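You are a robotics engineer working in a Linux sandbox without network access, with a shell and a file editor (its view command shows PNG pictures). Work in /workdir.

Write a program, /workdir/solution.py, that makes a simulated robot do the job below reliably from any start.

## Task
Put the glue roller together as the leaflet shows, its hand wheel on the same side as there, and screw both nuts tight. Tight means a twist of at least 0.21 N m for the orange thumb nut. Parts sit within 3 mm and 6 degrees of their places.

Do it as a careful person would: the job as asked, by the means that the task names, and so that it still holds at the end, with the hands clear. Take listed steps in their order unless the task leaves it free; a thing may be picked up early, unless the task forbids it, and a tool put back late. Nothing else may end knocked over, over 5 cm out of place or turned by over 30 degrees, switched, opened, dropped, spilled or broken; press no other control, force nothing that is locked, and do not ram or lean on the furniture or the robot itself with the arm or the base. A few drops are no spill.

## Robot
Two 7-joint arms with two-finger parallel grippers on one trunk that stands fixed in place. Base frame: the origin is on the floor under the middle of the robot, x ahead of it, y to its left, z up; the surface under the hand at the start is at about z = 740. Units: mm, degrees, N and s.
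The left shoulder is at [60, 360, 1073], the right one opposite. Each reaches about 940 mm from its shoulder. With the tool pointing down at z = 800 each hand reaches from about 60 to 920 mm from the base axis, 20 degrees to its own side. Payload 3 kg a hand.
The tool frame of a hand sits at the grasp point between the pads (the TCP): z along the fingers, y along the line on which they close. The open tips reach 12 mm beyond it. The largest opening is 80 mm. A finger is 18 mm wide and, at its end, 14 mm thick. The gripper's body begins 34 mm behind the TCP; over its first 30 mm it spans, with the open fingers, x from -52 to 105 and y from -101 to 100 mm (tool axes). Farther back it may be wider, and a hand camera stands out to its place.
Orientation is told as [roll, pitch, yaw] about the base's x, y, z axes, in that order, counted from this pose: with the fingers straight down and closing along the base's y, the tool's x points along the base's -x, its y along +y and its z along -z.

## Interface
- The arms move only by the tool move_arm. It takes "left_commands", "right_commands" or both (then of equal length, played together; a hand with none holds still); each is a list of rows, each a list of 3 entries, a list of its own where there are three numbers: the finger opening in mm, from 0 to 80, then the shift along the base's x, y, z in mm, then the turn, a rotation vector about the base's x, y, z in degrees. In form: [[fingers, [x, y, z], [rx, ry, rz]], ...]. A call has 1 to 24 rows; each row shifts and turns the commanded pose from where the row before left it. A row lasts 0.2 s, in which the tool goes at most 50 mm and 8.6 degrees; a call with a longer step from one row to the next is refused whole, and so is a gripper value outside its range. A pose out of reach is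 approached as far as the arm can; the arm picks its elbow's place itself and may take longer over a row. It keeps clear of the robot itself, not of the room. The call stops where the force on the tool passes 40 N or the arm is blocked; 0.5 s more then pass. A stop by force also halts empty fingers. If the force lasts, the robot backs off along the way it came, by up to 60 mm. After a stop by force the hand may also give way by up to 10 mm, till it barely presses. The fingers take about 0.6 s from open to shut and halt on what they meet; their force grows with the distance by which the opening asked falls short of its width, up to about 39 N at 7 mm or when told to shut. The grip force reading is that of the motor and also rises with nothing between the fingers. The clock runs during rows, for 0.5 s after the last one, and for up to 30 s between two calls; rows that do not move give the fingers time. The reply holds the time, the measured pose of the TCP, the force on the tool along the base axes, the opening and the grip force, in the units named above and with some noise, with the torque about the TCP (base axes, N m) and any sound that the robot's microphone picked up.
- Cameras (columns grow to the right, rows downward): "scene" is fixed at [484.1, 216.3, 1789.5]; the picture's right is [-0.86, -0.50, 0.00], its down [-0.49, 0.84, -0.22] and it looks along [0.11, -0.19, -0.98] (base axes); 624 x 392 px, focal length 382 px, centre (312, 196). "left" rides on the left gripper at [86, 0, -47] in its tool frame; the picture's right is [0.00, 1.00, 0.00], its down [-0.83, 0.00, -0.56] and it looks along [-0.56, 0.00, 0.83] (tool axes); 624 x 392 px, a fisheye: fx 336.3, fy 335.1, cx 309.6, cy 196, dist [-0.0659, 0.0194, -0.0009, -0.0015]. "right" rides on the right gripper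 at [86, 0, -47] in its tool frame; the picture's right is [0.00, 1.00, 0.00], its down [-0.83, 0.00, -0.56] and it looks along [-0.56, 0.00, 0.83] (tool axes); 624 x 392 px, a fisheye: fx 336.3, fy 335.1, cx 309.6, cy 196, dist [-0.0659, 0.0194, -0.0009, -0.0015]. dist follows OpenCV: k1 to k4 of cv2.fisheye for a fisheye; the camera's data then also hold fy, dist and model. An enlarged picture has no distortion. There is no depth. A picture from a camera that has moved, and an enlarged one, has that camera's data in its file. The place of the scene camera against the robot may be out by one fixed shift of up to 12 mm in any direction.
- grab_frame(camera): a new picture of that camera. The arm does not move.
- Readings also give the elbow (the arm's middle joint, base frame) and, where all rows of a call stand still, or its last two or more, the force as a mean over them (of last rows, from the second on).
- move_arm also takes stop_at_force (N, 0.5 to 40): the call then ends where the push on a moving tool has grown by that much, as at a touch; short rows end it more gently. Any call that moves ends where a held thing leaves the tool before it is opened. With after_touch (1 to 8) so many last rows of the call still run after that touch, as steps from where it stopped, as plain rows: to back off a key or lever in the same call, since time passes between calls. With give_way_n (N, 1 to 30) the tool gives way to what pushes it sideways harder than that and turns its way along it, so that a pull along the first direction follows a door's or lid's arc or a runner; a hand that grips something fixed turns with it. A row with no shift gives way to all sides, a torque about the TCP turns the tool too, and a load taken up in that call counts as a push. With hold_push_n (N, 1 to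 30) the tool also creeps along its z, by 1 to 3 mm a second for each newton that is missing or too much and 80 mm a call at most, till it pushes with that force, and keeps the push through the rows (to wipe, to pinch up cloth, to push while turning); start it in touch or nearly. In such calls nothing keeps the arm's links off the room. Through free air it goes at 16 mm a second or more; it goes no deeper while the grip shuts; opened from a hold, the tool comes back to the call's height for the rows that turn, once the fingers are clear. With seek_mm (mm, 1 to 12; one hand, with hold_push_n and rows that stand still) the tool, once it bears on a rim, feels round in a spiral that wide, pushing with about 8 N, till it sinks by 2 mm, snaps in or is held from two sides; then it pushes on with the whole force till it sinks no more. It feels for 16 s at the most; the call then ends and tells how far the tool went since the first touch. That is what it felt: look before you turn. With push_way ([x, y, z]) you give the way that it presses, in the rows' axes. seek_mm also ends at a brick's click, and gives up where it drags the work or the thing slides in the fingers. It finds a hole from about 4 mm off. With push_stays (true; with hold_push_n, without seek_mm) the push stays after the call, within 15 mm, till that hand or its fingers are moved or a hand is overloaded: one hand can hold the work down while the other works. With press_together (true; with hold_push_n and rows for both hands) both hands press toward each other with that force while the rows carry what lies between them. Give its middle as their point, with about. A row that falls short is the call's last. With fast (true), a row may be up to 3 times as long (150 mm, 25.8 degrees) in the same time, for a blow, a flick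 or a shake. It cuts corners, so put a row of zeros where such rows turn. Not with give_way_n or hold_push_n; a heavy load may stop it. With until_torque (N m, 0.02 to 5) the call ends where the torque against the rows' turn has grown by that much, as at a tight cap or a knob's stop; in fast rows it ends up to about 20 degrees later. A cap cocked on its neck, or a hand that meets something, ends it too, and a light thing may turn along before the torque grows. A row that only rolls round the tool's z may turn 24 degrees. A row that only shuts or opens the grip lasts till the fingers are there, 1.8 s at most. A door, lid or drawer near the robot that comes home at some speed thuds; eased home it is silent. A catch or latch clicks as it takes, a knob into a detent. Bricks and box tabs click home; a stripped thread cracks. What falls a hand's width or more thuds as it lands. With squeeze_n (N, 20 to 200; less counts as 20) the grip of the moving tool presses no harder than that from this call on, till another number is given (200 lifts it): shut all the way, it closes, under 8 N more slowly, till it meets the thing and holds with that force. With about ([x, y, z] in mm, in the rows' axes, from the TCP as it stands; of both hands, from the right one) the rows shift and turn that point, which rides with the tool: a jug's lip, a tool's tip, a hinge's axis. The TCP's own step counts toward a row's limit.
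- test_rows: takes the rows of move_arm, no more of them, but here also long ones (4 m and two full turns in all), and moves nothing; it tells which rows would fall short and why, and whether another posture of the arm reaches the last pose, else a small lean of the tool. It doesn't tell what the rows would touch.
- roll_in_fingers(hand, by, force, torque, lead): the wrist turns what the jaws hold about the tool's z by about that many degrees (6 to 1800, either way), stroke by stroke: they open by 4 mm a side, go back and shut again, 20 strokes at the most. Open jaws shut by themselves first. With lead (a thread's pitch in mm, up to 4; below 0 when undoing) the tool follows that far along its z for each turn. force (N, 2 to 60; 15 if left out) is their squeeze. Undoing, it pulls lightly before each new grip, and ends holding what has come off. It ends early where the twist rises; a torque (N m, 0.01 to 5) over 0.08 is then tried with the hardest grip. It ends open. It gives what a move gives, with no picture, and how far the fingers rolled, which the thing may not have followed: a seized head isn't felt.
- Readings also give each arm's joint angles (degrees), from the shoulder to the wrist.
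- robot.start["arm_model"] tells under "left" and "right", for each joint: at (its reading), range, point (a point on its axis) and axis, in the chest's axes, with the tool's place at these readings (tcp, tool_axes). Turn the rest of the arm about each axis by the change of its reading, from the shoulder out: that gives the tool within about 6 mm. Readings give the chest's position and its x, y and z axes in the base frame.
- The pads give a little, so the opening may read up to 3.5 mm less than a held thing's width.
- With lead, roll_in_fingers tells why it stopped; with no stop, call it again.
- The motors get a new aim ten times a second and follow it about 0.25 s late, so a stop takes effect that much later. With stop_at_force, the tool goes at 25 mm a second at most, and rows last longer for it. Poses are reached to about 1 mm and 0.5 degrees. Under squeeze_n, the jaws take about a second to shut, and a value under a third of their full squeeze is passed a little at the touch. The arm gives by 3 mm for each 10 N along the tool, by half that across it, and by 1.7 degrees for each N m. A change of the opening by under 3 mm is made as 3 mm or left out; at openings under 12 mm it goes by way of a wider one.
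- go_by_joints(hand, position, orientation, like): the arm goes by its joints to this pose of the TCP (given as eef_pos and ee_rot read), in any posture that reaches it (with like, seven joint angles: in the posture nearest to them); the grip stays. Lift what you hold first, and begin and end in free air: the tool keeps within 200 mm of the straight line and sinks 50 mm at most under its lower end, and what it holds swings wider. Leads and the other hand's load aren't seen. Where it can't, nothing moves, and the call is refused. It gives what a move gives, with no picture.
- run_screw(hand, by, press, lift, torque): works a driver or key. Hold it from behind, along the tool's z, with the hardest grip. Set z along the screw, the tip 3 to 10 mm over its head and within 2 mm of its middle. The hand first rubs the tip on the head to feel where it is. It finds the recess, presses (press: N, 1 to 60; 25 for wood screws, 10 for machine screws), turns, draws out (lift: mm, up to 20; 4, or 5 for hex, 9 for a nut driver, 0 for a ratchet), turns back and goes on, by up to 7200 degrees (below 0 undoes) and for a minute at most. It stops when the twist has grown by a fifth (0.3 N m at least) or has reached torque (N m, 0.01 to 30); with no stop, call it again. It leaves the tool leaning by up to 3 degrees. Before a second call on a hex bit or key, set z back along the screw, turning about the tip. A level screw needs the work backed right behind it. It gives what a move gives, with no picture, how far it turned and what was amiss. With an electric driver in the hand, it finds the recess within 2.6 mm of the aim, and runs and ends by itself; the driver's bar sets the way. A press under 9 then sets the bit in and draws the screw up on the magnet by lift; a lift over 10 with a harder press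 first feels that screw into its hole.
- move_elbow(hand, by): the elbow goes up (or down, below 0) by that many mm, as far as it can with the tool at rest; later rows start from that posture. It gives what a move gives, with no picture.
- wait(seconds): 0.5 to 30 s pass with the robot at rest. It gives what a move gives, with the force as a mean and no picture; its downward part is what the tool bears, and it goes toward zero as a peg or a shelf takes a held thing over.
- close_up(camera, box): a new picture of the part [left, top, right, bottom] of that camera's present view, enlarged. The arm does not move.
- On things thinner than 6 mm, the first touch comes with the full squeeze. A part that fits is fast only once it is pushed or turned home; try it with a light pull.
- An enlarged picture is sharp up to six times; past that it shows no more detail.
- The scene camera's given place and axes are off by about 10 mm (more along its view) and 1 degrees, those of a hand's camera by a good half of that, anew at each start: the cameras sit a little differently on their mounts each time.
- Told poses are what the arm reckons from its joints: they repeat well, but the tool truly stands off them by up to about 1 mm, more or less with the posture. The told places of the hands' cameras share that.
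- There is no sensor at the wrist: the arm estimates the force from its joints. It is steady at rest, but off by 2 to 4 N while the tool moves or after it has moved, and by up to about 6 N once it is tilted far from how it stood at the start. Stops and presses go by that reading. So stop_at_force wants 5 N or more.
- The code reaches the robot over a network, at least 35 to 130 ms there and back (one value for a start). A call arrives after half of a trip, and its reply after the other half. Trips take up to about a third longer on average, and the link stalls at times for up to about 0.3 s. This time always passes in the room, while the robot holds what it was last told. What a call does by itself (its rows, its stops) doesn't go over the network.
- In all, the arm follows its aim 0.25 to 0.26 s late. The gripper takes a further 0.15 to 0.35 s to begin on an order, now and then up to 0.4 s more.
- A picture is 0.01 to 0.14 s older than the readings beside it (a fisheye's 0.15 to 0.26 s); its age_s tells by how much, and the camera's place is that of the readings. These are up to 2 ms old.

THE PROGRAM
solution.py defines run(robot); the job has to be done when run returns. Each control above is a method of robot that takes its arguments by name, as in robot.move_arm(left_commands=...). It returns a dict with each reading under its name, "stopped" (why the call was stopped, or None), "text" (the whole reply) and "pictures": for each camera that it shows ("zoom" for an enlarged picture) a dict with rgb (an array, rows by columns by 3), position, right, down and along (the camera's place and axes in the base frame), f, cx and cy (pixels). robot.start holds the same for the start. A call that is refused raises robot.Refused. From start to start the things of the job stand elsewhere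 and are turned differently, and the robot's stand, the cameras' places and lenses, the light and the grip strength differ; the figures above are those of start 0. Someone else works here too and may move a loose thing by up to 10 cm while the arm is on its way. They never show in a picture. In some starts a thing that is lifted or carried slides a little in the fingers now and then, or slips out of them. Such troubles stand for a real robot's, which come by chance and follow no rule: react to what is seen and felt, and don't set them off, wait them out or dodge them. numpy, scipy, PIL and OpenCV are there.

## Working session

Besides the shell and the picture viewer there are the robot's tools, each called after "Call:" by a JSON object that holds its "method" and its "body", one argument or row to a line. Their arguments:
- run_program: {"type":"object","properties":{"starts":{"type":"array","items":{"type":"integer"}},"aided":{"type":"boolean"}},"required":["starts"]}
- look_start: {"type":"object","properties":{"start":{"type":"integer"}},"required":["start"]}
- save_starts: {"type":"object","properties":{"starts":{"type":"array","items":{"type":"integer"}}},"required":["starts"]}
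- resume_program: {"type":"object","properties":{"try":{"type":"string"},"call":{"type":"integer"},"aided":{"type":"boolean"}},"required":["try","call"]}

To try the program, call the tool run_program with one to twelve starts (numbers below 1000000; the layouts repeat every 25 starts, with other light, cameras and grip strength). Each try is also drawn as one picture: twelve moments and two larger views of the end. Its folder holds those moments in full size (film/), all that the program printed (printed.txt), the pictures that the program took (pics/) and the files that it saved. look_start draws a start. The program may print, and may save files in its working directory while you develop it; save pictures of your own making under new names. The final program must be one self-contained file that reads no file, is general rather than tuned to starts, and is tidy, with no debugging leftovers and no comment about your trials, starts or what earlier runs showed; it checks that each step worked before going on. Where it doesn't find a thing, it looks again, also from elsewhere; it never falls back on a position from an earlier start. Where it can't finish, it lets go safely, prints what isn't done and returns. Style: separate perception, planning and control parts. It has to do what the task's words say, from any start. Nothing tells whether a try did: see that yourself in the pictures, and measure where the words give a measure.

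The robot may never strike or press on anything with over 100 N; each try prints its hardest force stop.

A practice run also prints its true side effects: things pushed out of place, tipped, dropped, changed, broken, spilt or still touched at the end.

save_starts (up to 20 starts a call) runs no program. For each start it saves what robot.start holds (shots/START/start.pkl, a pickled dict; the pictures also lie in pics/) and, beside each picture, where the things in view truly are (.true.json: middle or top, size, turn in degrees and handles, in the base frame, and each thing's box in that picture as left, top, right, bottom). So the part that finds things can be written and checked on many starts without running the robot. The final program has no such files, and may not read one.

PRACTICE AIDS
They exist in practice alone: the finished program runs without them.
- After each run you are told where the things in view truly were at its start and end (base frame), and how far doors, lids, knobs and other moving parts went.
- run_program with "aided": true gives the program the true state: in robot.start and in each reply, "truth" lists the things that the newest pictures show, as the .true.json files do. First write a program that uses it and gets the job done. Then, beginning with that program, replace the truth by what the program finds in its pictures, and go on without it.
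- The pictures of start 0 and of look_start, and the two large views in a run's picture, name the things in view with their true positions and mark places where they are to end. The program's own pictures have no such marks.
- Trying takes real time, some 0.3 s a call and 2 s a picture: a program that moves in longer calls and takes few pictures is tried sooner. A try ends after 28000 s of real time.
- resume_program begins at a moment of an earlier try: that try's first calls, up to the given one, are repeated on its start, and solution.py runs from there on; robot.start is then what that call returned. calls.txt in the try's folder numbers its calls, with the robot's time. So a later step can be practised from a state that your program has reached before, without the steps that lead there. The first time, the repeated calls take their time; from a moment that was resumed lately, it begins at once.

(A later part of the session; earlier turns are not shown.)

```bash
cd /workdir && cat src/20_perception.py
```

```text
# ======================================================================================
# Perception: colour patches say where to look, fitted edges say what lies there and how
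# ======================================================================================
PICTURE_SIZE = np.array([624, 392])
HOUSING = 35.0
# Each colour is a polygon over log(red / green) and log(green / blue).
COLOURS = {"orange": [(0.40, 0.30), (0.46, 0.62), (0.8, 1.6), (1.6, 1.6), (0.9, 0.42)],
           "gold": [(0.08, 0.60), (0.42, 0.64), (0.8, 1.6), (0.8, 3), (0.0, 3)],
           "blue": [(-0.08, -0.22), (-0.22, -0.1), (-1.2, -0.3), (-1.2, -1.5), (-0.08, -1.5)],
           "green": [(-0.22, 0.27), (-0.2, 1.2), (-1.5, 1.2), (-1.2, 0.36)],
           "red": [(0.27, -0.2), (0.30, 0.13), (0.6, 0.30), (1.4, 0.5), (1.4, -0.2)],
           "grey": [(-0.12, -0.25), (-0.07, 0.02), (0.0, 0.15), (0.06, 0.16), (0.10, 0.08), (0.08, -0.25)],
           "white": [(-0.04, -0.02), (-0.04, 0.15), (0.04, 0.26), (0.13, 0.24), (0.17, 0.16), (0.13, -0.02)]}
FRAME_RED = np.array([0.49, 0.13])
ON_TABLE = np.array([20, 20, 0.4, 0.12, 0.12, 10])
LOOSE = np.array([10, 10, 10, 20, 20, 20])
NEARLY = np.array([3, 3, 3, 3, 3, 3])
GOOD_SCORE, SURE_SCORE = 0.45, 0.63
PICTURE_SLACK = np.array([0.4, 0.4, 0.4, 0.05, 0.05, 0.05])


def certainty(spread):
    """Inverse variances for spreads in mm and degrees."""
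    return np.diag(np.r_[spread[:3], np.radians(spread[3:])] ** -2.0)


def as_step(transform):
    return np.r_[transform[:3, 3], np.radians(rotation_vector(transform))]


def told_pose(shot):
    axes = np.array([shot["right"], shot["down"], shot["along"]]).T
    return pose(shot["position"], Rotation.from_matrix(axes).as_matrix())


class Camera:
    """A hand camera: its lens, its told place on the hand, the correction found for that, and its colour cast."""

    def __init__(self, shot, tool):
        self.focal = np.array([shot["f"], shot.get("fy", shot["f"])])
        self.middle = np.array([shot["cx"], shot["cy"]])
        self.distortion = shot.get("dist")
        self.correction, self.cast = np.eye(4), np.zeros(2)
        self.certainty = certainty(np.array([5, 5, 8, 0.7, 0.7, 0.7]))
        self.mount, self.readings = inverse(tool) @ told_pose(shot), 1

    def note(self, shot, tool):
        self.readings += 1
        self.mount = blend(self.mount, inverse(tool) @ told_pose(shot), 1 / self.readings)

    def pixels(self, points):
        """Where points, given in the camera's frame, fall in its whole picture."""
        off_axis = np.arctan2(np.linalg.norm(points[..., :2], axis=-1), points[..., 2])[..., None]
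        if self.distortion is None:
            spread = np.tan(np.minimum(off_axis, 1.4))
        else:
            powers = np.minimum(off_axis, 1.3) ** (2 * np.arange(1, 5))
            spread = off_axis * (1 + powers @ np.asarray(self.distortion)[:, None])
        return self.middle + self.focal * spread * unit(points[..., :2])


class Picture:
    """An enlarged picture, free of distortion, with the hand as it stood in it."""

    def __init__(self, shot, camera, hand):
        self.rgb, self.focal, self.middle = shot["rgb"], shot["f"], np.array([shot["cx"], shot["cy"]])
        self.told, self.camera, self.hand = told_pose(shot), camera, hand
        self.tool = self.told @ inverse(camera.mount)
        self._gradients = {}

    @property
    def pose(self):
        return self.told @ self.camera.correction

    @property
    def eye(self):
        return self.pose[:3, 3]

    def project(self, points):
        seen = apply(inverse(self.pose), points)
        return self.focal * seen[..., :2] / np.maximum(seen[..., 2:], 1) + self.middle

    def apparent_move(self, points, a, b):
        """How far across the sight these points of a thing move at most, between two of its poses."""
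        before, after = apply(a, points), apply(b, points)
        return float(np.linalg.norm(np.cross(after - before, unit(before - self.eye)), axis=1).max())

    def rays(self, pixels):
        flat = (np.asarray(pixels, float) - self.middle) / self.focal
        return np.concatenate([flat, np.ones_like(flat[..., :1])], -1) @ self.pose[:3, :3].T

    def on_level(self, pixels, height):
        rays = self.rays(pixels)
        return self.eye + rays * (height - self.eye[2]) / np.minimum(rays[..., 2:], -0.05)

    def shows(self, points, blockers=()):
        """Whether the points lie in the picture and clear of the hand and the blockers."""
        pixels = self.project(points)
        clear = ((pixels > 3) & (pixels < np.array(self.rgb.shape[1::-1]) - 4)).all(1)
        for solids, place in [(self.hand, self.tool)] + [(thing.solids, thing.pose) for thing in blockers]:
            back, index = inverse(place), np.flatnonzero(clear)
            if len(index):
                eye, local = apply(back, self.eye), apply(back, points[index])
                beyond_housing = HOUSING * (solids is self.hand) * unit(local.mean(0) - eye)
                clear[index] = ~solids.hides(local, eye + beyond_housing)
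        return clear

    def gradients(self, level):
        if level not in self._gradients:
            image = 100 * np.log(self.rgb.astype(np.float32) + 30)
            for _ in range(level):
                image = cv2.pyrDown(image)
            image = cv2.GaussianBlur(image, (0, 0), 0.6 if level else 1.0)
            self._gradients[level] = [cv2.Sobel(image, -1, *way, scale=1 / 8) for way in ((1, 0), (0, 1))]
        return self._gradients[level]

    def match(self, pixels, normals, reach):
        """For each pixel: how far along its normal the likeliest edge lies, and how good that is."""
        level = int(np.clip(np.ceil(np.log2(reach / 3.5)), 0, 3))
        scale = 2 ** level
        steps = np.arange(-int(2.5 * reach / scale) - 2, int(2.5 * reach / scale) + 3)
        probes = (pixels[:, None] / scale + steps[:, None] * normals[:, None]).astype(np.float32)
        dx, dy = (cv2.remap(image, probes, None, cv2.INTER_LINEAR) for image in self.gradients(level))
        nx, ny = normals.astype(np.float32).T[..., None, None]
        across, along = (np.sqrt(np.einsum("ijk,ijk->ij", part, part))
                         for part in (dx * nx + dy * ny, dy * nx - dx * ny))
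        inner = across[:, 1:-1]
        strength = np.maximum(inner - 1.5 * along[:, 1:-1], 0)
        strength *= (inner >= across[:, :-2]) & (inner > across[:, 2:])
        quality = strength ** 2 / (strength ** 2 + 9) * (0.72 + 0.1 * np.log1p(strength))
        quality *= np.exp(-0.5 * (steps[1:-1] * scale / reach) ** 2)
        rows, best = np.arange(len(pixels)), quality.argmax(1)
        before, peak, after = (across[rows, best + k] for k in range(3))
        between = np.clip(0.5 * (after - before) / np.maximum(2 * peak - before - after, 1e-6), -0.5, 0.5)
        return (steps[best + 1] + between) * scale, quality[rows, best]

    @cached_property
    def edges(self):
        """Both ends of a short stroke through each edge pixel."""
        dx, dy = self.gradients(1)
        rows, columns = np.nonzero(cv2.Canny((16 * dx).astype(np.int16), (16 * dy).astype(np.int16),
                                             28, 52, L2gradient=True))
        dx, dy = dx[rows, columns], dy[rows, columns]
        strongest = np.arange(len(rows)), (dx ** 2 + dy ** 2).argmax(1)
        pixels = 2.0 * np.c_[columns, rows]
        return pixels, pixels + unit(np.c_[-dy[strongest], dx[strongest]])

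    def chroma(self):
        image = np.log(cv2.GaussianBlur(self.rgb.astype(np.float32), (0, 0), 1.3) + 8)
        return image[..., :2] - image[..., 1:]

    @cached_property
    def colours(self):
        """A mask for each colour."""
        cells = np.clip((self.chroma() - self.camera.cast + 2) * 100, 0, 499).astype(int)
        return {name: cv2.fillPoly(np.zeros((500, 500), np.uint8), [np.int32((np.array(corners) + 2) * 100)],
                                   1)[cells[..., 1], cells[..., 0]] for name, corners in COLOURS.items()}

    def tint(self, points, colour):
        """1 where the picture has that colour at a point, else 0."""
        pixels = self.project(points).astype(np.float32).reshape(-1, points.shape[-2], 2)
        return cv2.remap(self.colours[colour], pixels, None, cv2.INTER_NEAREST).reshape(points.shape[:-1])


@dataclass(eq=False)
class Patch:
    """A stretch of one colour: where it lies and how many square mm it covers."""
    colour: str
    centre: np.ndarray
    area: float
    radius: float
    pictures: list = field(default_factory=list)


def colour_patches(picture, colours, known=(), height=TABLE_TOP + 18):
    """Patches of these colours that neither the hand nor a known thing accounts for."""
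    free = np.ones(picture.rgb.shape[:2], np.uint8)
    for solids, place in [(picture.hand, picture.tool)] + [(thing.solids, thing.pose) for thing in known]:
        for body in solids.bodies:
            corners = apply(place, body)
            is_floor = np.ptp(body[:, 0]) > 150 and np.ptp(body[:, 2]) < 12
            if not is_floor and apply(inverse(picture.pose), corners)[:, 2].min() > 15:
                outline = cv2.convexHull(picture.project(corners).astype(np.int32))
                cv2.fillConvexPoly(free, outline, 0)
    free = cv2.erode(free, np.ones((9, 9), np.uint8))
    patches = []
    for colour in colours:
        mask = cv2.morphologyEx(picture.colours[colour] * free, cv2.MORPH_OPEN, np.ones((4, 4), np.uint8))
        mask = cv2.morphologyEx(mask, cv2.MORPH_CLOSE, np.ones((9, 9), np.uint8))
        count, labels, boxes, middles = cv2.connectedComponentsWithStats(mask)
        for label in range(1, count):
            centre = picture.on_level(middles[label], height)
            scale = apply(inverse(picture.pose), centre)[2] / picture.focal
            area = boxes[label, cv2.CC_STAT_AREA] * scale ** 2
            if area > 120:
                pixels = np.argwhere(labels == label)[::5, ::-1]
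                radius = np.linalg.norm(pixels - middles[label], axis=1).max() * scale
                patches.append(Patch(colour, centre, area, radius))
    return patches


@dataclass(eq=False)
class Match:
    """A fitted pose: how well its edges agree, their length and share in view, and how much had the colour."""
    pose: np.ndarray
    score: float
    length: float
    seen: float
    tint: float

    @property
    def evidence(self):
        return (self.score - 0.3) * self.length


def edge_pulls(picture, points, tangents, reach):
    """For edge points in the camera's frame: the way to each one's edge, its distance, weight and quality."""
    depth = np.maximum(points[:, 2:], 10)
    flat = points[:, :2] / depth
    normals = unit(tangents[:, :2] - flat * tangents[:, 2:])[:, ::-1] * (-1, 1)
    scale = picture.focal / depth[:, 0]
    reach = max(1.5, reach * np.median(scale))
    offsets, quality = picture.match(picture.focal * flat + picture.middle, normals, reach)
    weights = quality / (1 + (1.5 * offsets / reach) ** 2) / (0.3 ** 2 + scale ** -2)
    return np.c_[normals, -(normals * flat).sum(1)], offsets / scale, weights, quality


def fit(kind, start, pictures, spread, reach, blockers=(), calibrate=False):
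    """Move a shape from `start` till its edges lie on those of the pictures.

    spread tells how far it may be off (mm and degrees, in its own axes), reach how far edges are sought.
    With calibrate, the camera's place on the hand is corrected as well. From a single picture,
    the pose is the one that this picture shows, whatever the error of the camera's told place."""
    shape, camera = kind.shape, pictures[0].camera
    state = np.zeros((2 + len(pictures), 6))
    priors = [certainty(spread), camera.certainty if calibrate else 1e12 * np.eye(6)]
    for picture in pictures:
        doubt = np.linalg.inv(certainty(PICTURE_SLACK)) + (not calibrate) * np.linalg.inv(picture.camera.certainty)
        priors.append(np.linalg.inv(doubt))
    reaches = np.repeat(np.geomspace(reach, 0.2, 2 + int(2 * np.log(reach / 0.2))), 2)
    place, views = start, []
    for round_number, reach in enumerate(reaches):
        if round_number in (0, len(reaches) // 2):
            views = [_showing(shape, place, picture, blockers) for picture in pictures]
        normal, target = block_diag(*priors), -block_diag(*priors) @ state.ravel()
        scores = np.zeros(2)
        for k, (picture, (index, points, exactness, _)) in enumerate(zip(pictures, views)):
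            if len(index) < 10:
                continue
            view = inverse(picture.pose @ nudge(state[1]) @ nudge(state[2 + k])) @ place
            seen = apply(view, points)
            ways, misses, weights, quality = edge_pulls(picture, seen, shape.tangents[index] @ view[:3, :3].T, reach)
            own = ways @ view[:3, :3]
            rates = np.zeros((len(index), len(state), 6))
            rates[:, 0] = np.c_[own, np.cross(points, own)]
            rates[:, 1] = rates[:, 2 + k] = -np.c_[ways, np.cross(seen, ways)]
            rates = rates.reshape(len(index), -1)
            weights = weights * exactness * shape.weights[index]
            normal += rates.T @ (rates * weights[:, None])
            target += rates.T @ (weights * misses)
            scores += quality @ shape.weights[index], shape.weights[index].sum()
        steps = np.linalg.solve(normal, target).reshape(-1, 6)
        place = place @ nudge(steps[0])
        state += steps
        state[0] = as_step(inverse(start) @ place)
    if len(pictures) == 1:
        place = pictures[0].pose @ inverse(pictures[0].pose @ nudge(state[2])) @ place
    match = Match(place, scores[0] / max(scores[1], 1) + kind.faint, scores[1],
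                  np.mean([view[3] for view in views]), tint_share(kind, place, pictures, blockers))
    if calibrate and match.score > GOOD_SCORE:
        camera.correction = camera.correction @ nudge(state[1])
        camera.certainty = np.linalg.inv(np.linalg.inv(normal)[6:12, 6:12])
    return match


def best_fit(kind, starts, picture, spread, blockers, reaches=(0.8, 3.0)):
    """The best of the fits from several starts, each with a narrow and a wide search for edges."""
    matches = [fit(kind, start, [picture], spread, reach, blockers) for start in starts for reach in reaches]
    longest = max(match.length for match in matches)
    return max(matches, key=lambda match: match.score * min(match.length / max(longest, 1) + 0.3, 1))


def _showing(shape, place, picture, blockers):
    eye = apply(inverse(place), picture.eye)
    facing = shape.facing(eye)
    index = facing[picture.shows(apply(place, shape.points[facing]), blockers)]
    return (index, *shape.seen_at(index, eye), shape.weights[index].sum() / max(shape.weights[facing].sum(), 1))


def tint_share(kind, place, pictures, blockers=()):
    if not kind.colour:
        return 1.0
    points = apply(place, kind.shape.inner)
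    tints = np.concatenate([picture.tint(points, kind.colour)[picture.shows(points, blockers)]
                            for picture in pictures])
    return float(tints.mean()) if len(tints) else 0.0


@lru_cache(maxsize=None)
def ways_to_lie(kind):
    """Poses that cover all the ways in which a thing may lie, its lowest point at height 0."""
    shape = kind.shape
    if kind.stands:
        yaws = range(-134, -45, 4) if kind is LEAFLET else range(0, 360 // len(kind.twins), 6)
        return np.array([turn(EZ, yaw) @ shift(*-shape.centre[:2]) for yaw in yaws])
    if kind.rolls:
        leans, yaw_step = [turn(EY, angle) for angle in range(-24, 25, 6)], 6
    else:
        large = shape.radius > 45
        ups = np.vstack([np.eye(3), -np.eye(3), sphere_points(160 if large else 120)])
        twins = np.array(kind.twins)[:, :3, :3]
        ups = [up for up in ups if (twins @ up @ (0.1, 0.2, 1)).max() < up @ (0.1, 0.2, 1) + 0.03]
        leans, yaw_step = [align(up, EZ) for up in ups], 10 if large else 15
    poses = np.array([turn(EZ, yaw) @ lean @ pose(-shape.centre) for lean in leans for yaw in range(0, 360, yaw_step)])
    poses[:, 2, 3] -= (poses[:, 2, :3] @ shape.solids.corners.T + poses[:, 2, 3:]).min(1)
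    return poses


def _outlines(shape, poses, picture):
    """Points and tangents, in the shape's frame, of the edges that each pose shows."""
    sights = picture.eye - poses[:, :3, :3] @ shape.centre - poses[:, :3, 3]
    index = np.array([shape.outline(sight @ place[:3, :3]) for sight, place in zip(sights, poses)])
    return shape.points[index], shape.tangents[index]


def _placed(poses, points):
    return points @ poses[:, :3, :3].transpose(0, 2, 1) + poses[:, None, :3, 3]


def scan(kind, poses, pictures, cell, half):
    """Slide each pose over a grid on the table; give the best place and its merit for each."""
    shape, width, bins = kind.shape, 2 * half + 1, 8
    height = min(np.mean(poses[:, 2, :3] @ shape.centre + poses[:, 2, 3]), TABLE_TOP + 70)
    merits = np.zeros((len(poses), width, width), np.float32)
    for picture in pictures:
        eye = picture.eye

        def cast(points):
            share = (height - eye[2]) / np.minimum(points[..., 2:] - eye[2], -60)
            return (eye + (points - eye) * share)[..., :2] / cell

        points, tangents = _outlines(shape, poses, picture)
        spots, inner = cast(_placed(poses, points)), cast(_placed(poses, shape.inner))
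        ways = cast(_placed(poses, points + tangents)) - spots
        everywhere = np.concatenate([spots, inner], 1).reshape(-1, 2)
        corner = np.floor(everywhere.min(0)) - half
        size = (np.ceil(everywhere.max(0)) + half + 1 - corner).astype(int)

        here, ahead = (picture.on_level(pixels, height)[:, :2] / cell for pixels in picture.edges)
        slopes = np.arctan2(*(ahead - here).T) * bins / np.pi
        here = np.round(2 * (here - corner)).astype(int)
        inside = ((here >= 0) & (here < 2 * size)).all(1)
        maps = np.zeros((bins + 1, *size), np.float32)
        for k in range(bins):
            far = np.ones(2 * size, np.uint8)
            far[tuple(here[inside & (np.abs(wrap(slopes - k, bins)) < 0.95)].T)] = 0
            maps[k] = np.exp(-cv2.distanceTransform(far, cv2.DIST_L2, 3)[::2, ::2].clip(0, 20) ** 2 / 7)
        maps[:bins] += 0.5 - 0.5 * maps[:bins].mean(0)
        if kind.colour:
            grid = (np.moveaxis(np.indices(size), 0, -1) + corner) * cell
            maps[bins] = picture.tint(np.dstack([grid, np.full(size, height)]), kind.colour)
        windows = sliding_window_view((maps * 160).astype(np.uint8), (width, width), axis=(1, 2))

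        channels = np.round(np.arctan2(ways[..., 0], ways[..., 1]) * bins / np.pi).astype(int) % bins
        channels = np.c_[channels, np.full(inner.shape[:2], bins)]
        cells = np.round(np.concatenate([spots, inner], 1) - corner).astype(int) - half
        for first in range(0, len(poses), 200):
            part = slice(first, first + 200)
            merits[part] += windows[channels[part], cells[part, :, 0], cells[part, :, 1]].sum(1, dtype=np.uint16)
    merits = merits.reshape(len(poses), -1)
    moved = poses.copy()
    moved[:, :2, 3] += (np.c_[np.divmod(merits.argmax(1), width)] - half) * cell
    return moved, merits.max(1)


def settle(kind, poses, pictures, reach):
    """Pull many poses onto the pictures' edges at once; give the better ones, best first."""
    shape = kind.shape
    damping = certainty(ON_TABLE / 4 if kind.stands else LOOSE / 8) + 1e9 * np.diag([0, 0, 0, kind.rolls, 0, 0])
    if kind.stands:
        damping += 1e9 * np.diag([0, 0, 1, 1, 1, 0])
    for share in (1.3, 0.9, 0.6, 0.4):
        outlines = [_outlines(shape, poses, picture) for picture in pictures]
        for _ in range(3):
            normal, target, merits = np.tile(damping, (len(poses), 1, 1)), 0, 0
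            for picture, (points, tangents) in zip(pictures, outlines):
                views = inverse(picture.pose) @ poses
                ways, misses, weights, quality = (part.reshape(*points.shape[:2], -1) for part in edge_pulls(
                    picture, _placed(views, points).reshape(-1, 3),
                    (tangents @ views[:, :3, :3].transpose(0, 2, 1)).reshape(-1, 3), reach * share))
                own = ways @ views[:, :3, :3]
                rates = np.concatenate([own, np.cross(points, own)], -1)
                weighted = (rates * weights).transpose(0, 2, 1)
                normal, target = normal + weighted @ rates, target + weighted @ misses
                merits = merits + quality.mean((1, 2))
            poses = poses @ nudge(np.linalg.solve(normal, target)[..., 0])
        sunken = (poses[:, 2, :3] @ shape.solids.corners.T + poses[:, 2, 3:]).min(1) < TABLE_TOP - 6
        poses = poses[np.argsort(sunken - merits)[:max(12, len(poses) * 2 // 3)]]
    return poses


def same_pose(kind, a, b, distance, angle):
    """Whether two poses of a thing agree, its symmetry allowed for."""
    if np.linalg.norm(apply(a, kind.shape.centre) - apply(b, kind.shape.centre)) > distance:
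        return False
    if kind.rolls:
        return min(angle_between(a[:3, 0], (b @ twin)[:3, 0]) for twin in kind.twins) < angle
    if kind is NUT:
        return angle_between(a[:3, 2], b[:3, 2]) < angle
    return min(difference(a, b @ twin)[1] for twin in kind.twins) < angle


def slid_over(kind, place, seat, eye):
    """One picture tells a small part's distance only roughly: slide it along the sight toward the seat's plumb line."""
    centre, doubt = apply(place, kind.shape.centre), 70 / kind.shape.radius
    sight, off = unit(centre - eye), centre - apply(seat, kind.shape.centre)
    return pose(sight * np.clip(-off[:2] @ sight[:2] / (sight[:2] @ sight[:2] + 0.03), -doubt, doubt)) @ place


def sits_at(kind, place, seat):
    """Whether a part is at its seat, with no corner riding high on something."""
    corners = kind.shape.solids.corners
    return same_pose(kind, place, seat, 2.7, 6) and (apply(place, corners) - apply(seat, corners))[:, 2].max() < 2.6


def upright(kind, place):
    """Of the poses that look the same, the one whose z points up the most."""
    if kind.rolls:
        return place @ turn(EX, np.degrees(np.arctan2(-place[2, 1], place[2, 2])))
    return max((place @ twin for twin in kind.twins), key=lambda option: round(option[2, 2], 3))


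def search(kind, seeds, pictures, span, levels=(0.0,), blockers=(), possible=lambda place: True):
    """The possible pose of a thing that suits the pictures best, within `span` of one of the seeds."""
    cell = 6.0 if kind.stands else 3.0 if kind.shape.radius > 45 else 2.0
    starts = np.concatenate([shift(*seed[:2], TABLE_TOP + level) @ ways_to_lie(kind)
                             for seed in seeds for level in levels])
    poses, merits = scan(kind, starts, pictures, cell, int(span / cell))
    finalists = []
    for place in settle(kind, poses[np.argsort(-merits)[:90]], pictures, cell):
        if len(finalists) < 4 and not any(same_pose(kind, place, other, cell, 8) for other in finalists):
            finalists.append(place)
    matches = [fit(kind, place, pictures, ON_TABLE if kind.stands else LOOSE, cell / 2, blockers)
               for place in finalists]
    best = max(matches, key=lambda match: match.evidence * (1 + possible(match.pose)))
    best.pose = upright(kind, best.pose)
    return best


def on_table(place):
    return shift(*place[:2, 3], TABLE_TOP) @ turn(EZ, heading(place))


def colour_cast(pictures, frame, blockers):
    """By how much the light and the camera tint things, judged by the frame's red base."""
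    points, samples = apply(frame.pose, [(*spot, 10) for spot in grid((-90, -80), (90, 45), 9)]), []
    for picture in pictures:
        columns, rows = picture.project(points[picture.shows(points, [frame, *blockers])]).astype(int).T
        samples.append(picture.chroma()[rows, columns])
    return (np.median(np.vstack(samples), 0) - FRAME_RED) * (0.7, 1.0)


def calibrate(pictures, sightings, blockers):
    """Correct a camera's place on its hand from pictures of the frame, and the pose that each one shows."""
    camera, start = pictures[0].camera, on_table(sightings[0])
    marks = np.array([(x, y, z) for x in SIDES for y, z in ((0, POST_TOP), (-80, 0), (50, 0))])
    seen = [apply(inverse(picture.pose) @ place, marks) for picture, place in zip(pictures, sightings)]
    stiffness = np.linalg.cholesky(camera.certainty).T

    def frame_at(values):
        return start @ shift(*values[6:8]) @ turn(EZ, values[8])

    def misses(values):
        gaps = [apply(picture.pose @ nudge(values[:6]), points) - apply(frame_at(values), marks)
                for picture, points in zip(pictures, seen)]
        return np.r_[np.ravel(gaps), stiffness @ values[:6]]

    values = least_squares(misses, np.zeros(9), loss="soft_l1", x_scale=[1] * 3 + [0.005] * 3 + [1] * 3).x
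    before = camera.correction
    camera.correction = before @ nudge(values[:6])
    match = fit(FRAME, frame_at(values), pictures, ON_TABLE, 1.5, blockers, calibrate=True)
    if match.score <= GOOD_SCORE:
        camera.correction = before
    return match
```

```bash
cd /workdir && cat src/30_planning.py src/34_drag.py src/40_control.py
```

```text
# ======================================================================================
# Planning: reach, free room, routes and viewpoints
# ======================================================================================
DOWN = turn(EY, 180)
CEILING = TABLE_TOP + 155
TRAVEL_ROOM = 12.0


@dataclass(eq=False)
class Postures:
    """For each tool pose: its cost (inf if out of reach), the wrist's turn, and balls round the forearm."""
    cost: np.ndarray
    twist: np.ndarray
    bearing: np.ndarray
    balls: np.ndarray


class Kinematics:
    """An arm with its elbow up, measured from the robot's model of it."""

    def __init__(self, model, chest):
        points, axes = apply(chest, model["point"]), np.array(model["axis"]) @ chest[:3, :3].T
        tool = chest @ pose(model["tcp"], np.array(model["tool_axes"]).T)
        self.shoulder, elbow, wrist = points[0], points[3], points[4]
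        self.upper, self.fore = np.linalg.norm(elbow - self.shoulder), np.linalg.norm(wrist - elbow)
        self.droop = np.arccos(abs(unit(wrist - elbow) @ axes[4]))
        x, y, z = -apply(inverse(tool), wrist)
        self.back, self.aside = z, np.hypot(x, y)
        turns = np.sign(axes[6] @ tool[:3, 2]) * (np.array(model["range"][6]) - model["at"][6])
        self.mid_twist, self.free_twist = turns.mean() - np.degrees(np.arctan2(y, x)), np.ptp(turns) / 2 - 14

    def postures(self, tools):
        tools = np.asarray(tools)
        along = tools[..., :3, 2]
        hub = tools[..., :3, 3] - self.back * along
        forearm = unit(unit(hub - self.shoulder) - 0.6 * EZ)
        for _ in range(6):
            outward = unit(forearm - (forearm * along).sum(-1, keepdims=True) * along)
            line = hub - self.aside * outward - self.shoulder
            length = np.linalg.norm(line, axis=-1, keepdims=True)
            inner = (self.fore ** 2 + length ** 2 - self.upper ** 2) / (2 * self.fore * length)
            slope = np.arcsin(line[..., 2:] / length) - np.arccos(np.clip(inner, -1, 1)) - self.droop
            forearm = unit(line * (1, 1, 0)) * np.cos(slope) + EZ * np.sin(slope)
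        sideways = np.cross(along, outward)
        twist = np.degrees(np.arctan2((tools[..., :3, 0] * sideways).sum(-1), (tools[..., :3, 0] * outward).sum(-1)))
        twist = wrap(twist - self.mid_twist)
        stretch = length[..., 0] / (self.upper + self.fore)
        bend = np.degrees(np.arccos(np.clip((forearm * along).sum(-1), -1, 1)))
        forward = (outward * line).sum(-1) > 0
        cost = (np.maximum(stretch - 0.94, 0) / 0.04) ** 2 + (np.maximum(35 - bend, 0) / 15) ** 2 + (
            np.maximum(np.abs(twist) - self.free_twist + 25, 0) / 25) ** 2
        able = (stretch < 0.99) & (stretch > 0.33) & (bend > 14) & forward & (np.abs(twist) < self.free_twist)
        wrist = self.shoulder + line
        balls = [wrist - back * forearm + side * sideways for back in (0, 90, 180) for side in (-75, 0, 75)]
        return Postures(np.where(able, cost, np.inf), twist + self.mid_twist,
                        np.degrees(np.arctan2(line[..., 1], line[..., 0])), np.stack(balls, -2))

    def split(self, tools):
        """Each pose's lean from the vertical, as a rotation vector, and its turn as the wrist is wound."""
        tools, postures = np.asarray(tools), self.postures(tools)
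        axes = np.cross(-EZ, tools[:, :3, 2])
        leans = unit(axes) * np.arctan2(np.linalg.norm(axes, axis=1), -tools[:, 2, 2])[:, None]
        across = Rotation.from_rotvec(-leans).apply(tools[:, :3, 0])
        wound = postures.bearing - postures.twist
        return np.degrees(leans), wound + wrap(np.degrees(np.arctan2(across[:, 1], across[:, 0])) - wound) - 180

    def sweep(self, start, goal):
        """Poses on the straight way, turning the way round that the wrist's range allows."""
        leans, spins = self.split([start, goal])
        count = int(max(np.linalg.norm(goal[:3, 3] - start[:3, 3]) / 25,
                        np.hypot(spins[1] - spins[0], np.linalg.norm(leans[1] - leans[0])) / 7.5)) + 1
        shares = np.arange(1, count + 1) / count
        return [pose(start[:3, 3] + share * (goal[:3, 3] - start[:3, 3]))
                @ turn(leans[0] + share * (leans[1] - leans[0]))
                @ turn(EZ, spins[0] + share * (spins[1] - spins[0])) @ DOWN for share in shares]


class Obstacles:
    """The table and some of the things on it."""
    BALL_RADIUS = 58.0

    def __init__(self, things):
        self.things = list(things)
        self.clouds = [apply(thing.pose, thing.solids.cloud) for thing in self.things]
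        self.boxes = np.array([(cloud.min(0), cloud.max(0)) for cloud in self.clouds]).reshape(-1, 2, 3)

    def _near(self, points, enough):
        gaps = np.maximum(self.boxes[:, 0] - points.max(0), points.min(0) - self.boxes[:, 1]).max(1)
        return [(self.things[k], self.clouds[k]) for k in np.flatnonzero(gaps < enough + 5)]

    def room(self, solids, place, enough):
        """Free distance round these solids, counted up to `enough`."""
        points, back = apply(place, solids.cloud), inverse(place)
        least = min(enough, points[:, 2].min() - TABLE_TOP)
        for thing, cloud in self._near(points, enough):
            reach = least + thing.kind.berth
            if least > -3:
                least = min(solids.clearance(apply(back, cloud), reach),
                            thing.solids.clearance(apply(inverse(thing.pose), points), reach)) - thing.kind.berth
        return least

    @cached_property
    def firm(self):
        """Only the things whose places are known exactly."""
        return Obstacles(thing for thing in self.things if not thing.kind.berth)

    def bear(self, kind, place):
        """Whether a thing at that pose would rest on something, neither floating nor sunk in."""
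        return self.firm.room(kind.shape.solids, place, 5) > -3 and self.room(kind.shape.solids, place, 5) < 3

    def rested(self, kind, place):
        """A fitted pose put right: level if it nearly is, and just touching what it lies on."""
        axis = np.abs(place[2, :3]).argmax()
        up = place[:3, axis] * np.sign(place[2, axis])
        if angle_between(up, EZ) < 2.5 and not kind.rolls:
            centre = apply(place, kind.shape.centre)
            place = pose(centre) @ align(up, EZ) @ pose(-centre) @ place
        gap = self.firm.room(kind.shape.solids, place, 5)
        return shift(z=-np.clip(gap, -2, 2) * (gap < 3)) @ place

    def way_room(self, kinematics, tools, bodies, enough):
        """Least room along these tool poses for the bodies (solids, pose in the tool); -inf if out of reach."""
        postures = kinematics.postures(tools)
        if not np.isfinite(postures.cost).all() or np.abs(np.diff(postures.twist)).max(initial=0) > 60:
            return -np.inf
        balls, reach = postures.balls.reshape(-1, 3), enough + self.BALL_RADIUS
        least = min([reach, balls[:, 2].min() - TABLE_TOP - BOARD_THICKNESS] + [
            thing.solids.clearance(apply(inverse(thing.pose), balls), reach)
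            for thing, _ in self._near(balls, reach)]) - self.BALL_RADIUS
        for tool, (solids, place) in itertools.product(tools, bodies):
            if least > 0:
                least = self.room(solids, tool @ place, least)
        return least

    def hide(self, points, eye):
        """Which of the points some thing hides from the eye."""
        hidden = np.zeros(len(points), bool)
        for thing, _ in self._near(np.vstack([points, eye]), 0):
            back = inverse(thing.pose)
            hidden |= thing.solids.hides(apply(back, points), apply(back, eye))
        return hidden


def lowest(tool, bodies):
    return min(apply(tool @ place, solids.corners)[:, 2].min() for solids, place in bodies)


def raised(tool, bodies):
    """The pose straight above this one from which the bodies pass over everything but the leaflet."""
    return shift(z=max(0.0, CEILING - lowest(tool, bodies))) @ tool


def plan_route(arm, obstacles, goal):
    """Poses that lead up, across and to the place above the goal from which the tool sinks to it."""
    bodies, kinematics = arm.bodies(), arm.kinematics
    first, last = raised(arm.aim, bodies), raised(goal, bodies)
    wanted = min([TRAVEL_ROOM] + [obstacles.way_room(kinematics, [end], bodies, TRAVEL_ROOM) - 1
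                                  for end in (first, last)])

    def drawn_back(tool, by, levelled):
        place = tool[:3, 3] + by * unit((kinematics.shoulder - tool[:3, 3]) * (1, 1, 0)) + by / 4 * EZ
        return pose(place, (align(tool[:3, 2], -EZ) @ tool if levelled else tool)[:3, :3])

    for detour in itertools.product((0, 40, 90, 160, 240), (False, True)):
        corners = [first, *(drawn_back(end, *detour) for end in (first, last) if any(detour)), last]
        way = [raised(tool, bodies) for a, b in zip(corners, corners[1:]) for tool in kinematics.sweep(a, b)]
        if obstacles.way_room(kinematics, way, bodies, TRAVEL_ROOM) >= max(wanted, 2):
            return [first] + way
    return None


def in_sight(arm, tool, point, radius, obstacles):
    """Whether the hand's camera, with the tool at this pose, sees round the point."""
    view = tool @ arm.camera.mount @ arm.camera.correction
    points = point + radius * np.array([(0, 0, 0), EX, -EX, EY, -EY])
    pixels = arm.camera.pixels(apply(inverse(view), points))
    back = inverse(tool)
    eye = apply(back, view[:3, 3])
    local = apply(back, points)
    return bool(((pixels > 8) & (pixels < PICTURE_SIZE - 8)).all()
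                and not arm.hand.hides(local, eye + HOUSING * unit(local[0] - eye)).any()
                and not obstacles.hide(points, view[:3, 3]).any())


def hidden_share(thing, obstacles, eye):
    shape = thing.kind.shape
    index = shape.outline(apply(inverse(thing.pose), eye) - shape.centre)
    return obstacles.hide(apply(thing.pose, shape.points[index]), eye).mean()


def sameness(point, earlier, eye):
    """How much a look at the point from this eye would repeat the earlier ones."""
    return sum(np.exp(-(angle_between(point - eye, point - other) / 35) ** 2) for other in earlier)


def plan_view(arm, obstacles, blockers, point, radius, distance, drawback):
    """A pose from which the camera sees the point; drawback tells what speaks against a place of the eye."""
    mount = arm.camera.mount @ arm.camera.correction
    outward = unit((point - arm.kinematics.shoulder) * (1, 1, 0))
    tools, costs = [], []
    for lean, yaw, aim in itertools.product((0, 14, 28, -14), range(0, 360, 20), (4, 16)):
        tool = turn(np.cross(outward, EZ), lean) @ turn(EZ, yaw) @ DOWN
        sight = (tool @ mount @ turn(EX, aim))[:3, 2]
        cost = 6 * drawback(point - distance * sight) + ((angle_between(sight, -EZ) - 30) / 16) ** 2 + abs(lean) / 40
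        for stretch in (1.0, 1.25):
            tools.append(pose(point - stretch * distance * sight - (tool @ mount)[:3, 3]) @ tool)
            costs.append(cost + 3 * (stretch - 1))
    tools = np.array(tools)
    spins = arm.kinematics.split(np.concatenate([tools, arm.aim[None]]))[1]
    costs = (np.array(costs) + arm.kinematics.postures(tools).cost + np.abs(spins[:-1] - spins[-1]) / 250
             + np.linalg.norm(tools[:, :3, 3] - arm.aim[:3, 3], axis=1) / 500)
    for k in np.argsort(costs)[:np.isfinite(costs).sum()]:
        tool = tools[k]
        if (lowest(tool, arm.bodies()) > CEILING - 1 and in_sight(arm, tool, point, radius, blockers)
                and obstacles.way_room(arm.kinematics, [tool], arm.bodies(), 25) >= 20
                and plan_route(arm, obstacles, tool)):
            return tool
    return None


# ======================================================================================
# Planning: sliding the frame to where both hands can work on it from straight above
# ======================================================================================
FRAME_PIVOT, FRAME_GYRATION = np.array([0.0, -15.0]), 100.0
FRAME_RIM = np.array([point for a, b in itertools.pairwise(2 * rectangle(-100, 100, -88, 52))
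                      for point in np.linspace(a, b, 20, endpoint=False)][:80])
STUDS = np.array([(x, y) for x in SIDES for y in (-POST_Y, POST_Y)])
PULL_STEP, PULL_STEPS = 10.0, 20


def flat(place):
    return np.array([place[0, 3], place[1, 3], heading(place)])


def unflat(state):
    return shift(*state[:2], TABLE_TOP) @ turn(EZ, state[2])


def spots_of(states, points):
    """Where points of the frame lie for each of its states (x, y, heading)."""
    turned = np.exp(1j * np.radians(states[..., 2:])) * (points[:, 0] + 1j * points[:, 1])
    return states[..., None, :2] + np.stack([turned.real, turned.imag], -1)


def pulled(states, handle, moves):
    """The frame's states after a point of it has made short moves; it swings round that point as friction wants."""
    at, pivot = np.moveaxis(spots_of(states, np.array([handle, FRAME_PIVOT])), -2, 0)
    lever = at - pivot
    swing = (lever[..., 0] * moves[..., 1] - lever[..., 1] * moves[..., 0]) / (
        FRAME_GYRATION ** 2 + (lever ** 2).sum(-1))
    after = states + np.degrees(swing)[..., None] * EZ
    after[..., :2] += at + moves - spots_of(after, handle[None])[..., 0, :]
    return after


class Dragging:
    """Looks for a few straight pulls that bring the frame within easy reach without touching anything."""

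    def __init__(self, frame, others, fine_arm, heavy_arm):
        self.frame, self.arms = frame, (fine_arm, heavy_arm)
        self.others = [thing for thing in others if not thing.step]
        self.all_others = others
        self.relief = Relief(self.others)
        self.margins = self.relief.margins(self.relief.heights == 0)
        self.loose = np.array([thing.centre[:2] for thing in self.others if thing.kind.grips]).reshape(-1, 2)

    def shortfall(self, states):
        """By how much the studs or the middle lie beyond easy reach."""
        spans = [np.linalg.norm(spots_of(states, points) - arm.kinematics.shoulder[:2], axis=-1).max(-1)
                 for arm, points in zip(self.arms, (STUDS, np.zeros((1, 2))))]
        return np.maximum(np.array(spans) - EASY_REACH, 0).sum(0)

    def awkwardness(self, states):
        gaps = np.linalg.norm(spots_of(states, STUDS)[..., None, :] - self.loose, axis=-1).min(-2)
        return self.shortfall(states) + (np.maximum(135 - gaps, 0) ** 2).sum(-1) / 150

    def margin(self, states):
        return self.margins[self.relief.cells(spots_of(states, FRAME_RIM))].min(-1)

    def pulls(self, states, handle):
        """The states along pulls in every direction from each state, and whether each can be reached."""
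        moves = np.array(circle((0, 0), PULL_STEP, 24))
        now, wanted = np.repeat(states[:, None], len(moves), 1), np.minimum(self.margin(states), 10)[:, None]
        tracks, able = [now], [np.ones(now.shape[:2], bool)]
        for count in range(PULL_STEPS):
            now = pulled(now, handle, moves)
            tracks.append(now)
            able.append(able[-1] & (self.margin(now) >= np.minimum(wanted + 0.4 * count, 10 + 0.4 * count)))
        tracks = np.stack(tracks, 2)
        at = spots_of(tracks, handle[None])[..., 0, :]
        reached = [np.logical_and.accumulate(np.linalg.norm(at - arm.kinematics.shoulder[:2], axis=-1) < FULL_REACH, 2)
                   for arm in self.arms]
        return tracks, np.stack(able, 2) & np.any(reached, 0)

    def first_pulls(self):
        """Pulls (handle, states on the way) that begin the best series of pulls, best first."""
        states, costs, firsts, results = flat(self.frame.pose)[None], np.zeros(1), [None], []
        present = self.awkwardness(states)[0]
        for _ in range(4):
            options = []
            for handle in np.array([(x, 0.0) for x in SIDES]):
                tracks, able = self.pulls(states, handle)
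                spent = costs[:, None, None] + 4 + 0.15 * np.arange(PULL_STEPS + 1) + np.zeros(able.shape)
                totals = spent + self.awkwardness(tracks)
                options += [(totals[k], spent[k], tracks[k], firsts[k[0]] or (handle, tracks[k[:2]][:k[2] + 1]))
                            for k in map(tuple, np.argwhere(able)) if k[2] > 1 and k[2] % 2 == 0]
            kept = {}
            for option in sorted(options, key=lambda option: option[0]):
                if len(kept) < 150:
                    kept.setdefault(tuple(np.round(option[2] / (20, 20, 10))), option)
            if not kept:
                break
            totals, costs, states, firsts = zip(*kept.values())
            costs, states = np.array(costs), np.array(states)
            results += [(total, first) for total, first in zip(totals, firsts) if total < present - 6]
        return list({id(first): first for _, first in sorted(results, key=lambda result: result[0])}.values())

    def plan(self):
        """The arm, its grasp and stance, and the frame's poses for the next pull; None if no pull helps."""
        site = lying_site(self.frame, self.all_others)
        for handle, states in self.first_pulls()[:40]:
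            poses, options = [unflat(state) for state in states], []
            grasps = [grasp for grasp in grasps_of(FRAME) if grasp.tool[0, 3] * handle[0] > 0]
            for arm in self.arms:
                for grasp, rough in zip(grasps, rough_costs(arm, site, grasps)):
                    stance = best_stance(arm, site, grasp, rough)
                    way = [place @ grasp.tool for place in poses]
                    if stance and Obstacles(self.others).way_room(
                            arm.kinematics, way[::2], [(hand_solids(FULL_OPENING, FULL_OPENING), np.eye(4))], 9) > 8:
                        strain = arm.kinematics.postures(way).cost.max()
                        options.append((grasp.cost + stance.cost + strain, arm, grasp, stance))
            if options:
                return (*min(options, key=lambda option: option[0])[1:], poses)
        return None


# ======================================================================================
# Control: one arm's moves, grip and pictures
# ======================================================================================
class Setback(Exception):
    """A step did not work out; it may be tried again after a new look."""


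class Hopeless(Exception):
    """The job can't be finished."""


class Arm:
    """Keeps the pose that the arm was last told (aim), what it reads, and what it holds."""

    def __init__(self, robot, side):
        self.robot, self.side = robot, side
        start = robot.start
        chest = pose(start["chest position"], np.array(start["chest axes"]).T)
        self.kinematics = Kinematics(start["arm_model"][side], chest)
        self.read(start)
        self.aim, self.opening, self.first_joints = self.tool, min(self.gap, FULL_OPENING), self.joints
        self.camera = Camera(start["pictures"][side], self.tool)
        self.load, self.grasp, self.origin = None, None, None

    def read(self, reply):
        def value(name):
            return np.array(reply[f"{self.side}_{name}"], float)

        rotation = Rotation.from_euler("xyz", value("ee_rot"), degrees=True).as_matrix()
        self.tool = pose(value("eef_pos"), rotation) @ DOWN
        self.gap, self.force, self.moment = float(value("finger_gap")), value("contact_force"), value("moment")
        self.joints = value("joint angles")
        self.stopped, self.report, self.steady = reply["stopped"], reply["text"], False

    @property
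    def hand(self):
        return hand_solids(round(self.gap), round(self.gap))

    def bodies(self):
        return [(self.hand, np.eye(4))] + ([(self.load.solids, inverse(self.grasp.tool))] if self.load else [])

    def _call(self, control, **arguments):
        try:
            self.read(getattr(self.robot, control)(**arguments))
        except self.robot.Refused as refusal:
            raise Setback(f"{control} was refused: {refusal}") from refusal

    def _send(self, rows, **options):
        """Play rows; False if the arm stopped or fell short."""
        self._call("move_arm", **{f"{self.side}_commands": rows}, **options)
        return not self.stopped and "out of reach" not in self.report

    def follow(self, way, step=45.0, **options):
        """Go through these poses in rows of at most `step` mm; False if the arm did not get there."""
        rows = []
        for goal in way:
            start = self.aim
            distance, angle = difference(start, goal)
            count = int(max(distance / step, angle / 8.3)) + 1
            for share in np.arange(1, count + 1) / count:
                between = blend(start, goal, share)
                move = (between[:3, 3] - self.aim[:3, 3]).round(1)
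                spin = rotation_vector(between @ inverse(self.aim))
                rows.append([self.opening, move.tolist(), spin.tolist()])
                self.aim = pose(self.aim[:3, 3] + move, between[:3, :3])
        for first in range(0, len(rows), 24):
            if not self._send(rows[first:first + 24], **options):
                self.aim = self.tool
                return False
        return True

    def feel_to(self, goal, step=5.0, force=12.0):
        """Go there slowly; False at a touch. The force is only estimated, so a stop counts if it comes twice."""
        return any(self.follow([goal], step, stop_at_force=float(force)) for _ in range(2))

    def set_fingers(self, opening):
        self.opening = float(np.clip(opening, 0, FULL_OPENING))
        self._send([[self.opening, [0, 0, 0], [0, 0, 0]]])

    def holds(self):
        return self.load is not None and -4.5 < self.gap - self.grasp.width < 3

    def screw(self, **options):
        self._call("roll_in_fingers", hand=self.side, **options)
        self.aim, self.opening = self.tool, min(self.gap, FULL_OPENING)

    def raise_elbow(self):
        """The elbow drifts aside from move to move, and the plans count on it being up."""
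        if abs(self.joints[2]) > 15:
            self._call("move_elbow", hand=self.side, by=200)

    def unwind(self):
        """In free air: go back to a posture like the first one, if the shoulder has wound itself up."""
        if abs(self.joints[2]) > 40:
            angles = Rotation.from_matrix((self.aim @ DOWN)[:3, :3]).as_euler("xyz", degrees=True)
            self._call("go_by_joints", hand=self.side, position=self.aim[:3, 3].tolist(),
                       orientation=angles.tolist(), like=self.first_joints.tolist())

    def settle(self):
        if not self.steady:
            self.read(self.robot.wait(seconds=0.5))
            self.steady = True

    def photograph(self, point, radius):
        """An enlarged picture of what lies within the radius round a point."""
        self.settle()
        view = self.tool @ self.camera.mount @ self.camera.correction
        seen = apply(inverse(view), point)
        middle = np.clip(self.camera.pixels(seen), 30, PICTURE_SIZE - 30)
        half = max(50.0, self.camera.focal[0] * np.arctan(radius / np.linalg.norm(seen)))
        box = np.r_[np.maximum(middle - half, 0), np.minimum(middle + half, PICTURE_SIZE)]
        shot = self.robot.close_up(camera=self.side, box=box.astype(int).tolist())["pictures"]["zoom"]
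        self.camera.note(shot, self.tool)
        return Picture(shot, self.camera, self.hand)
```

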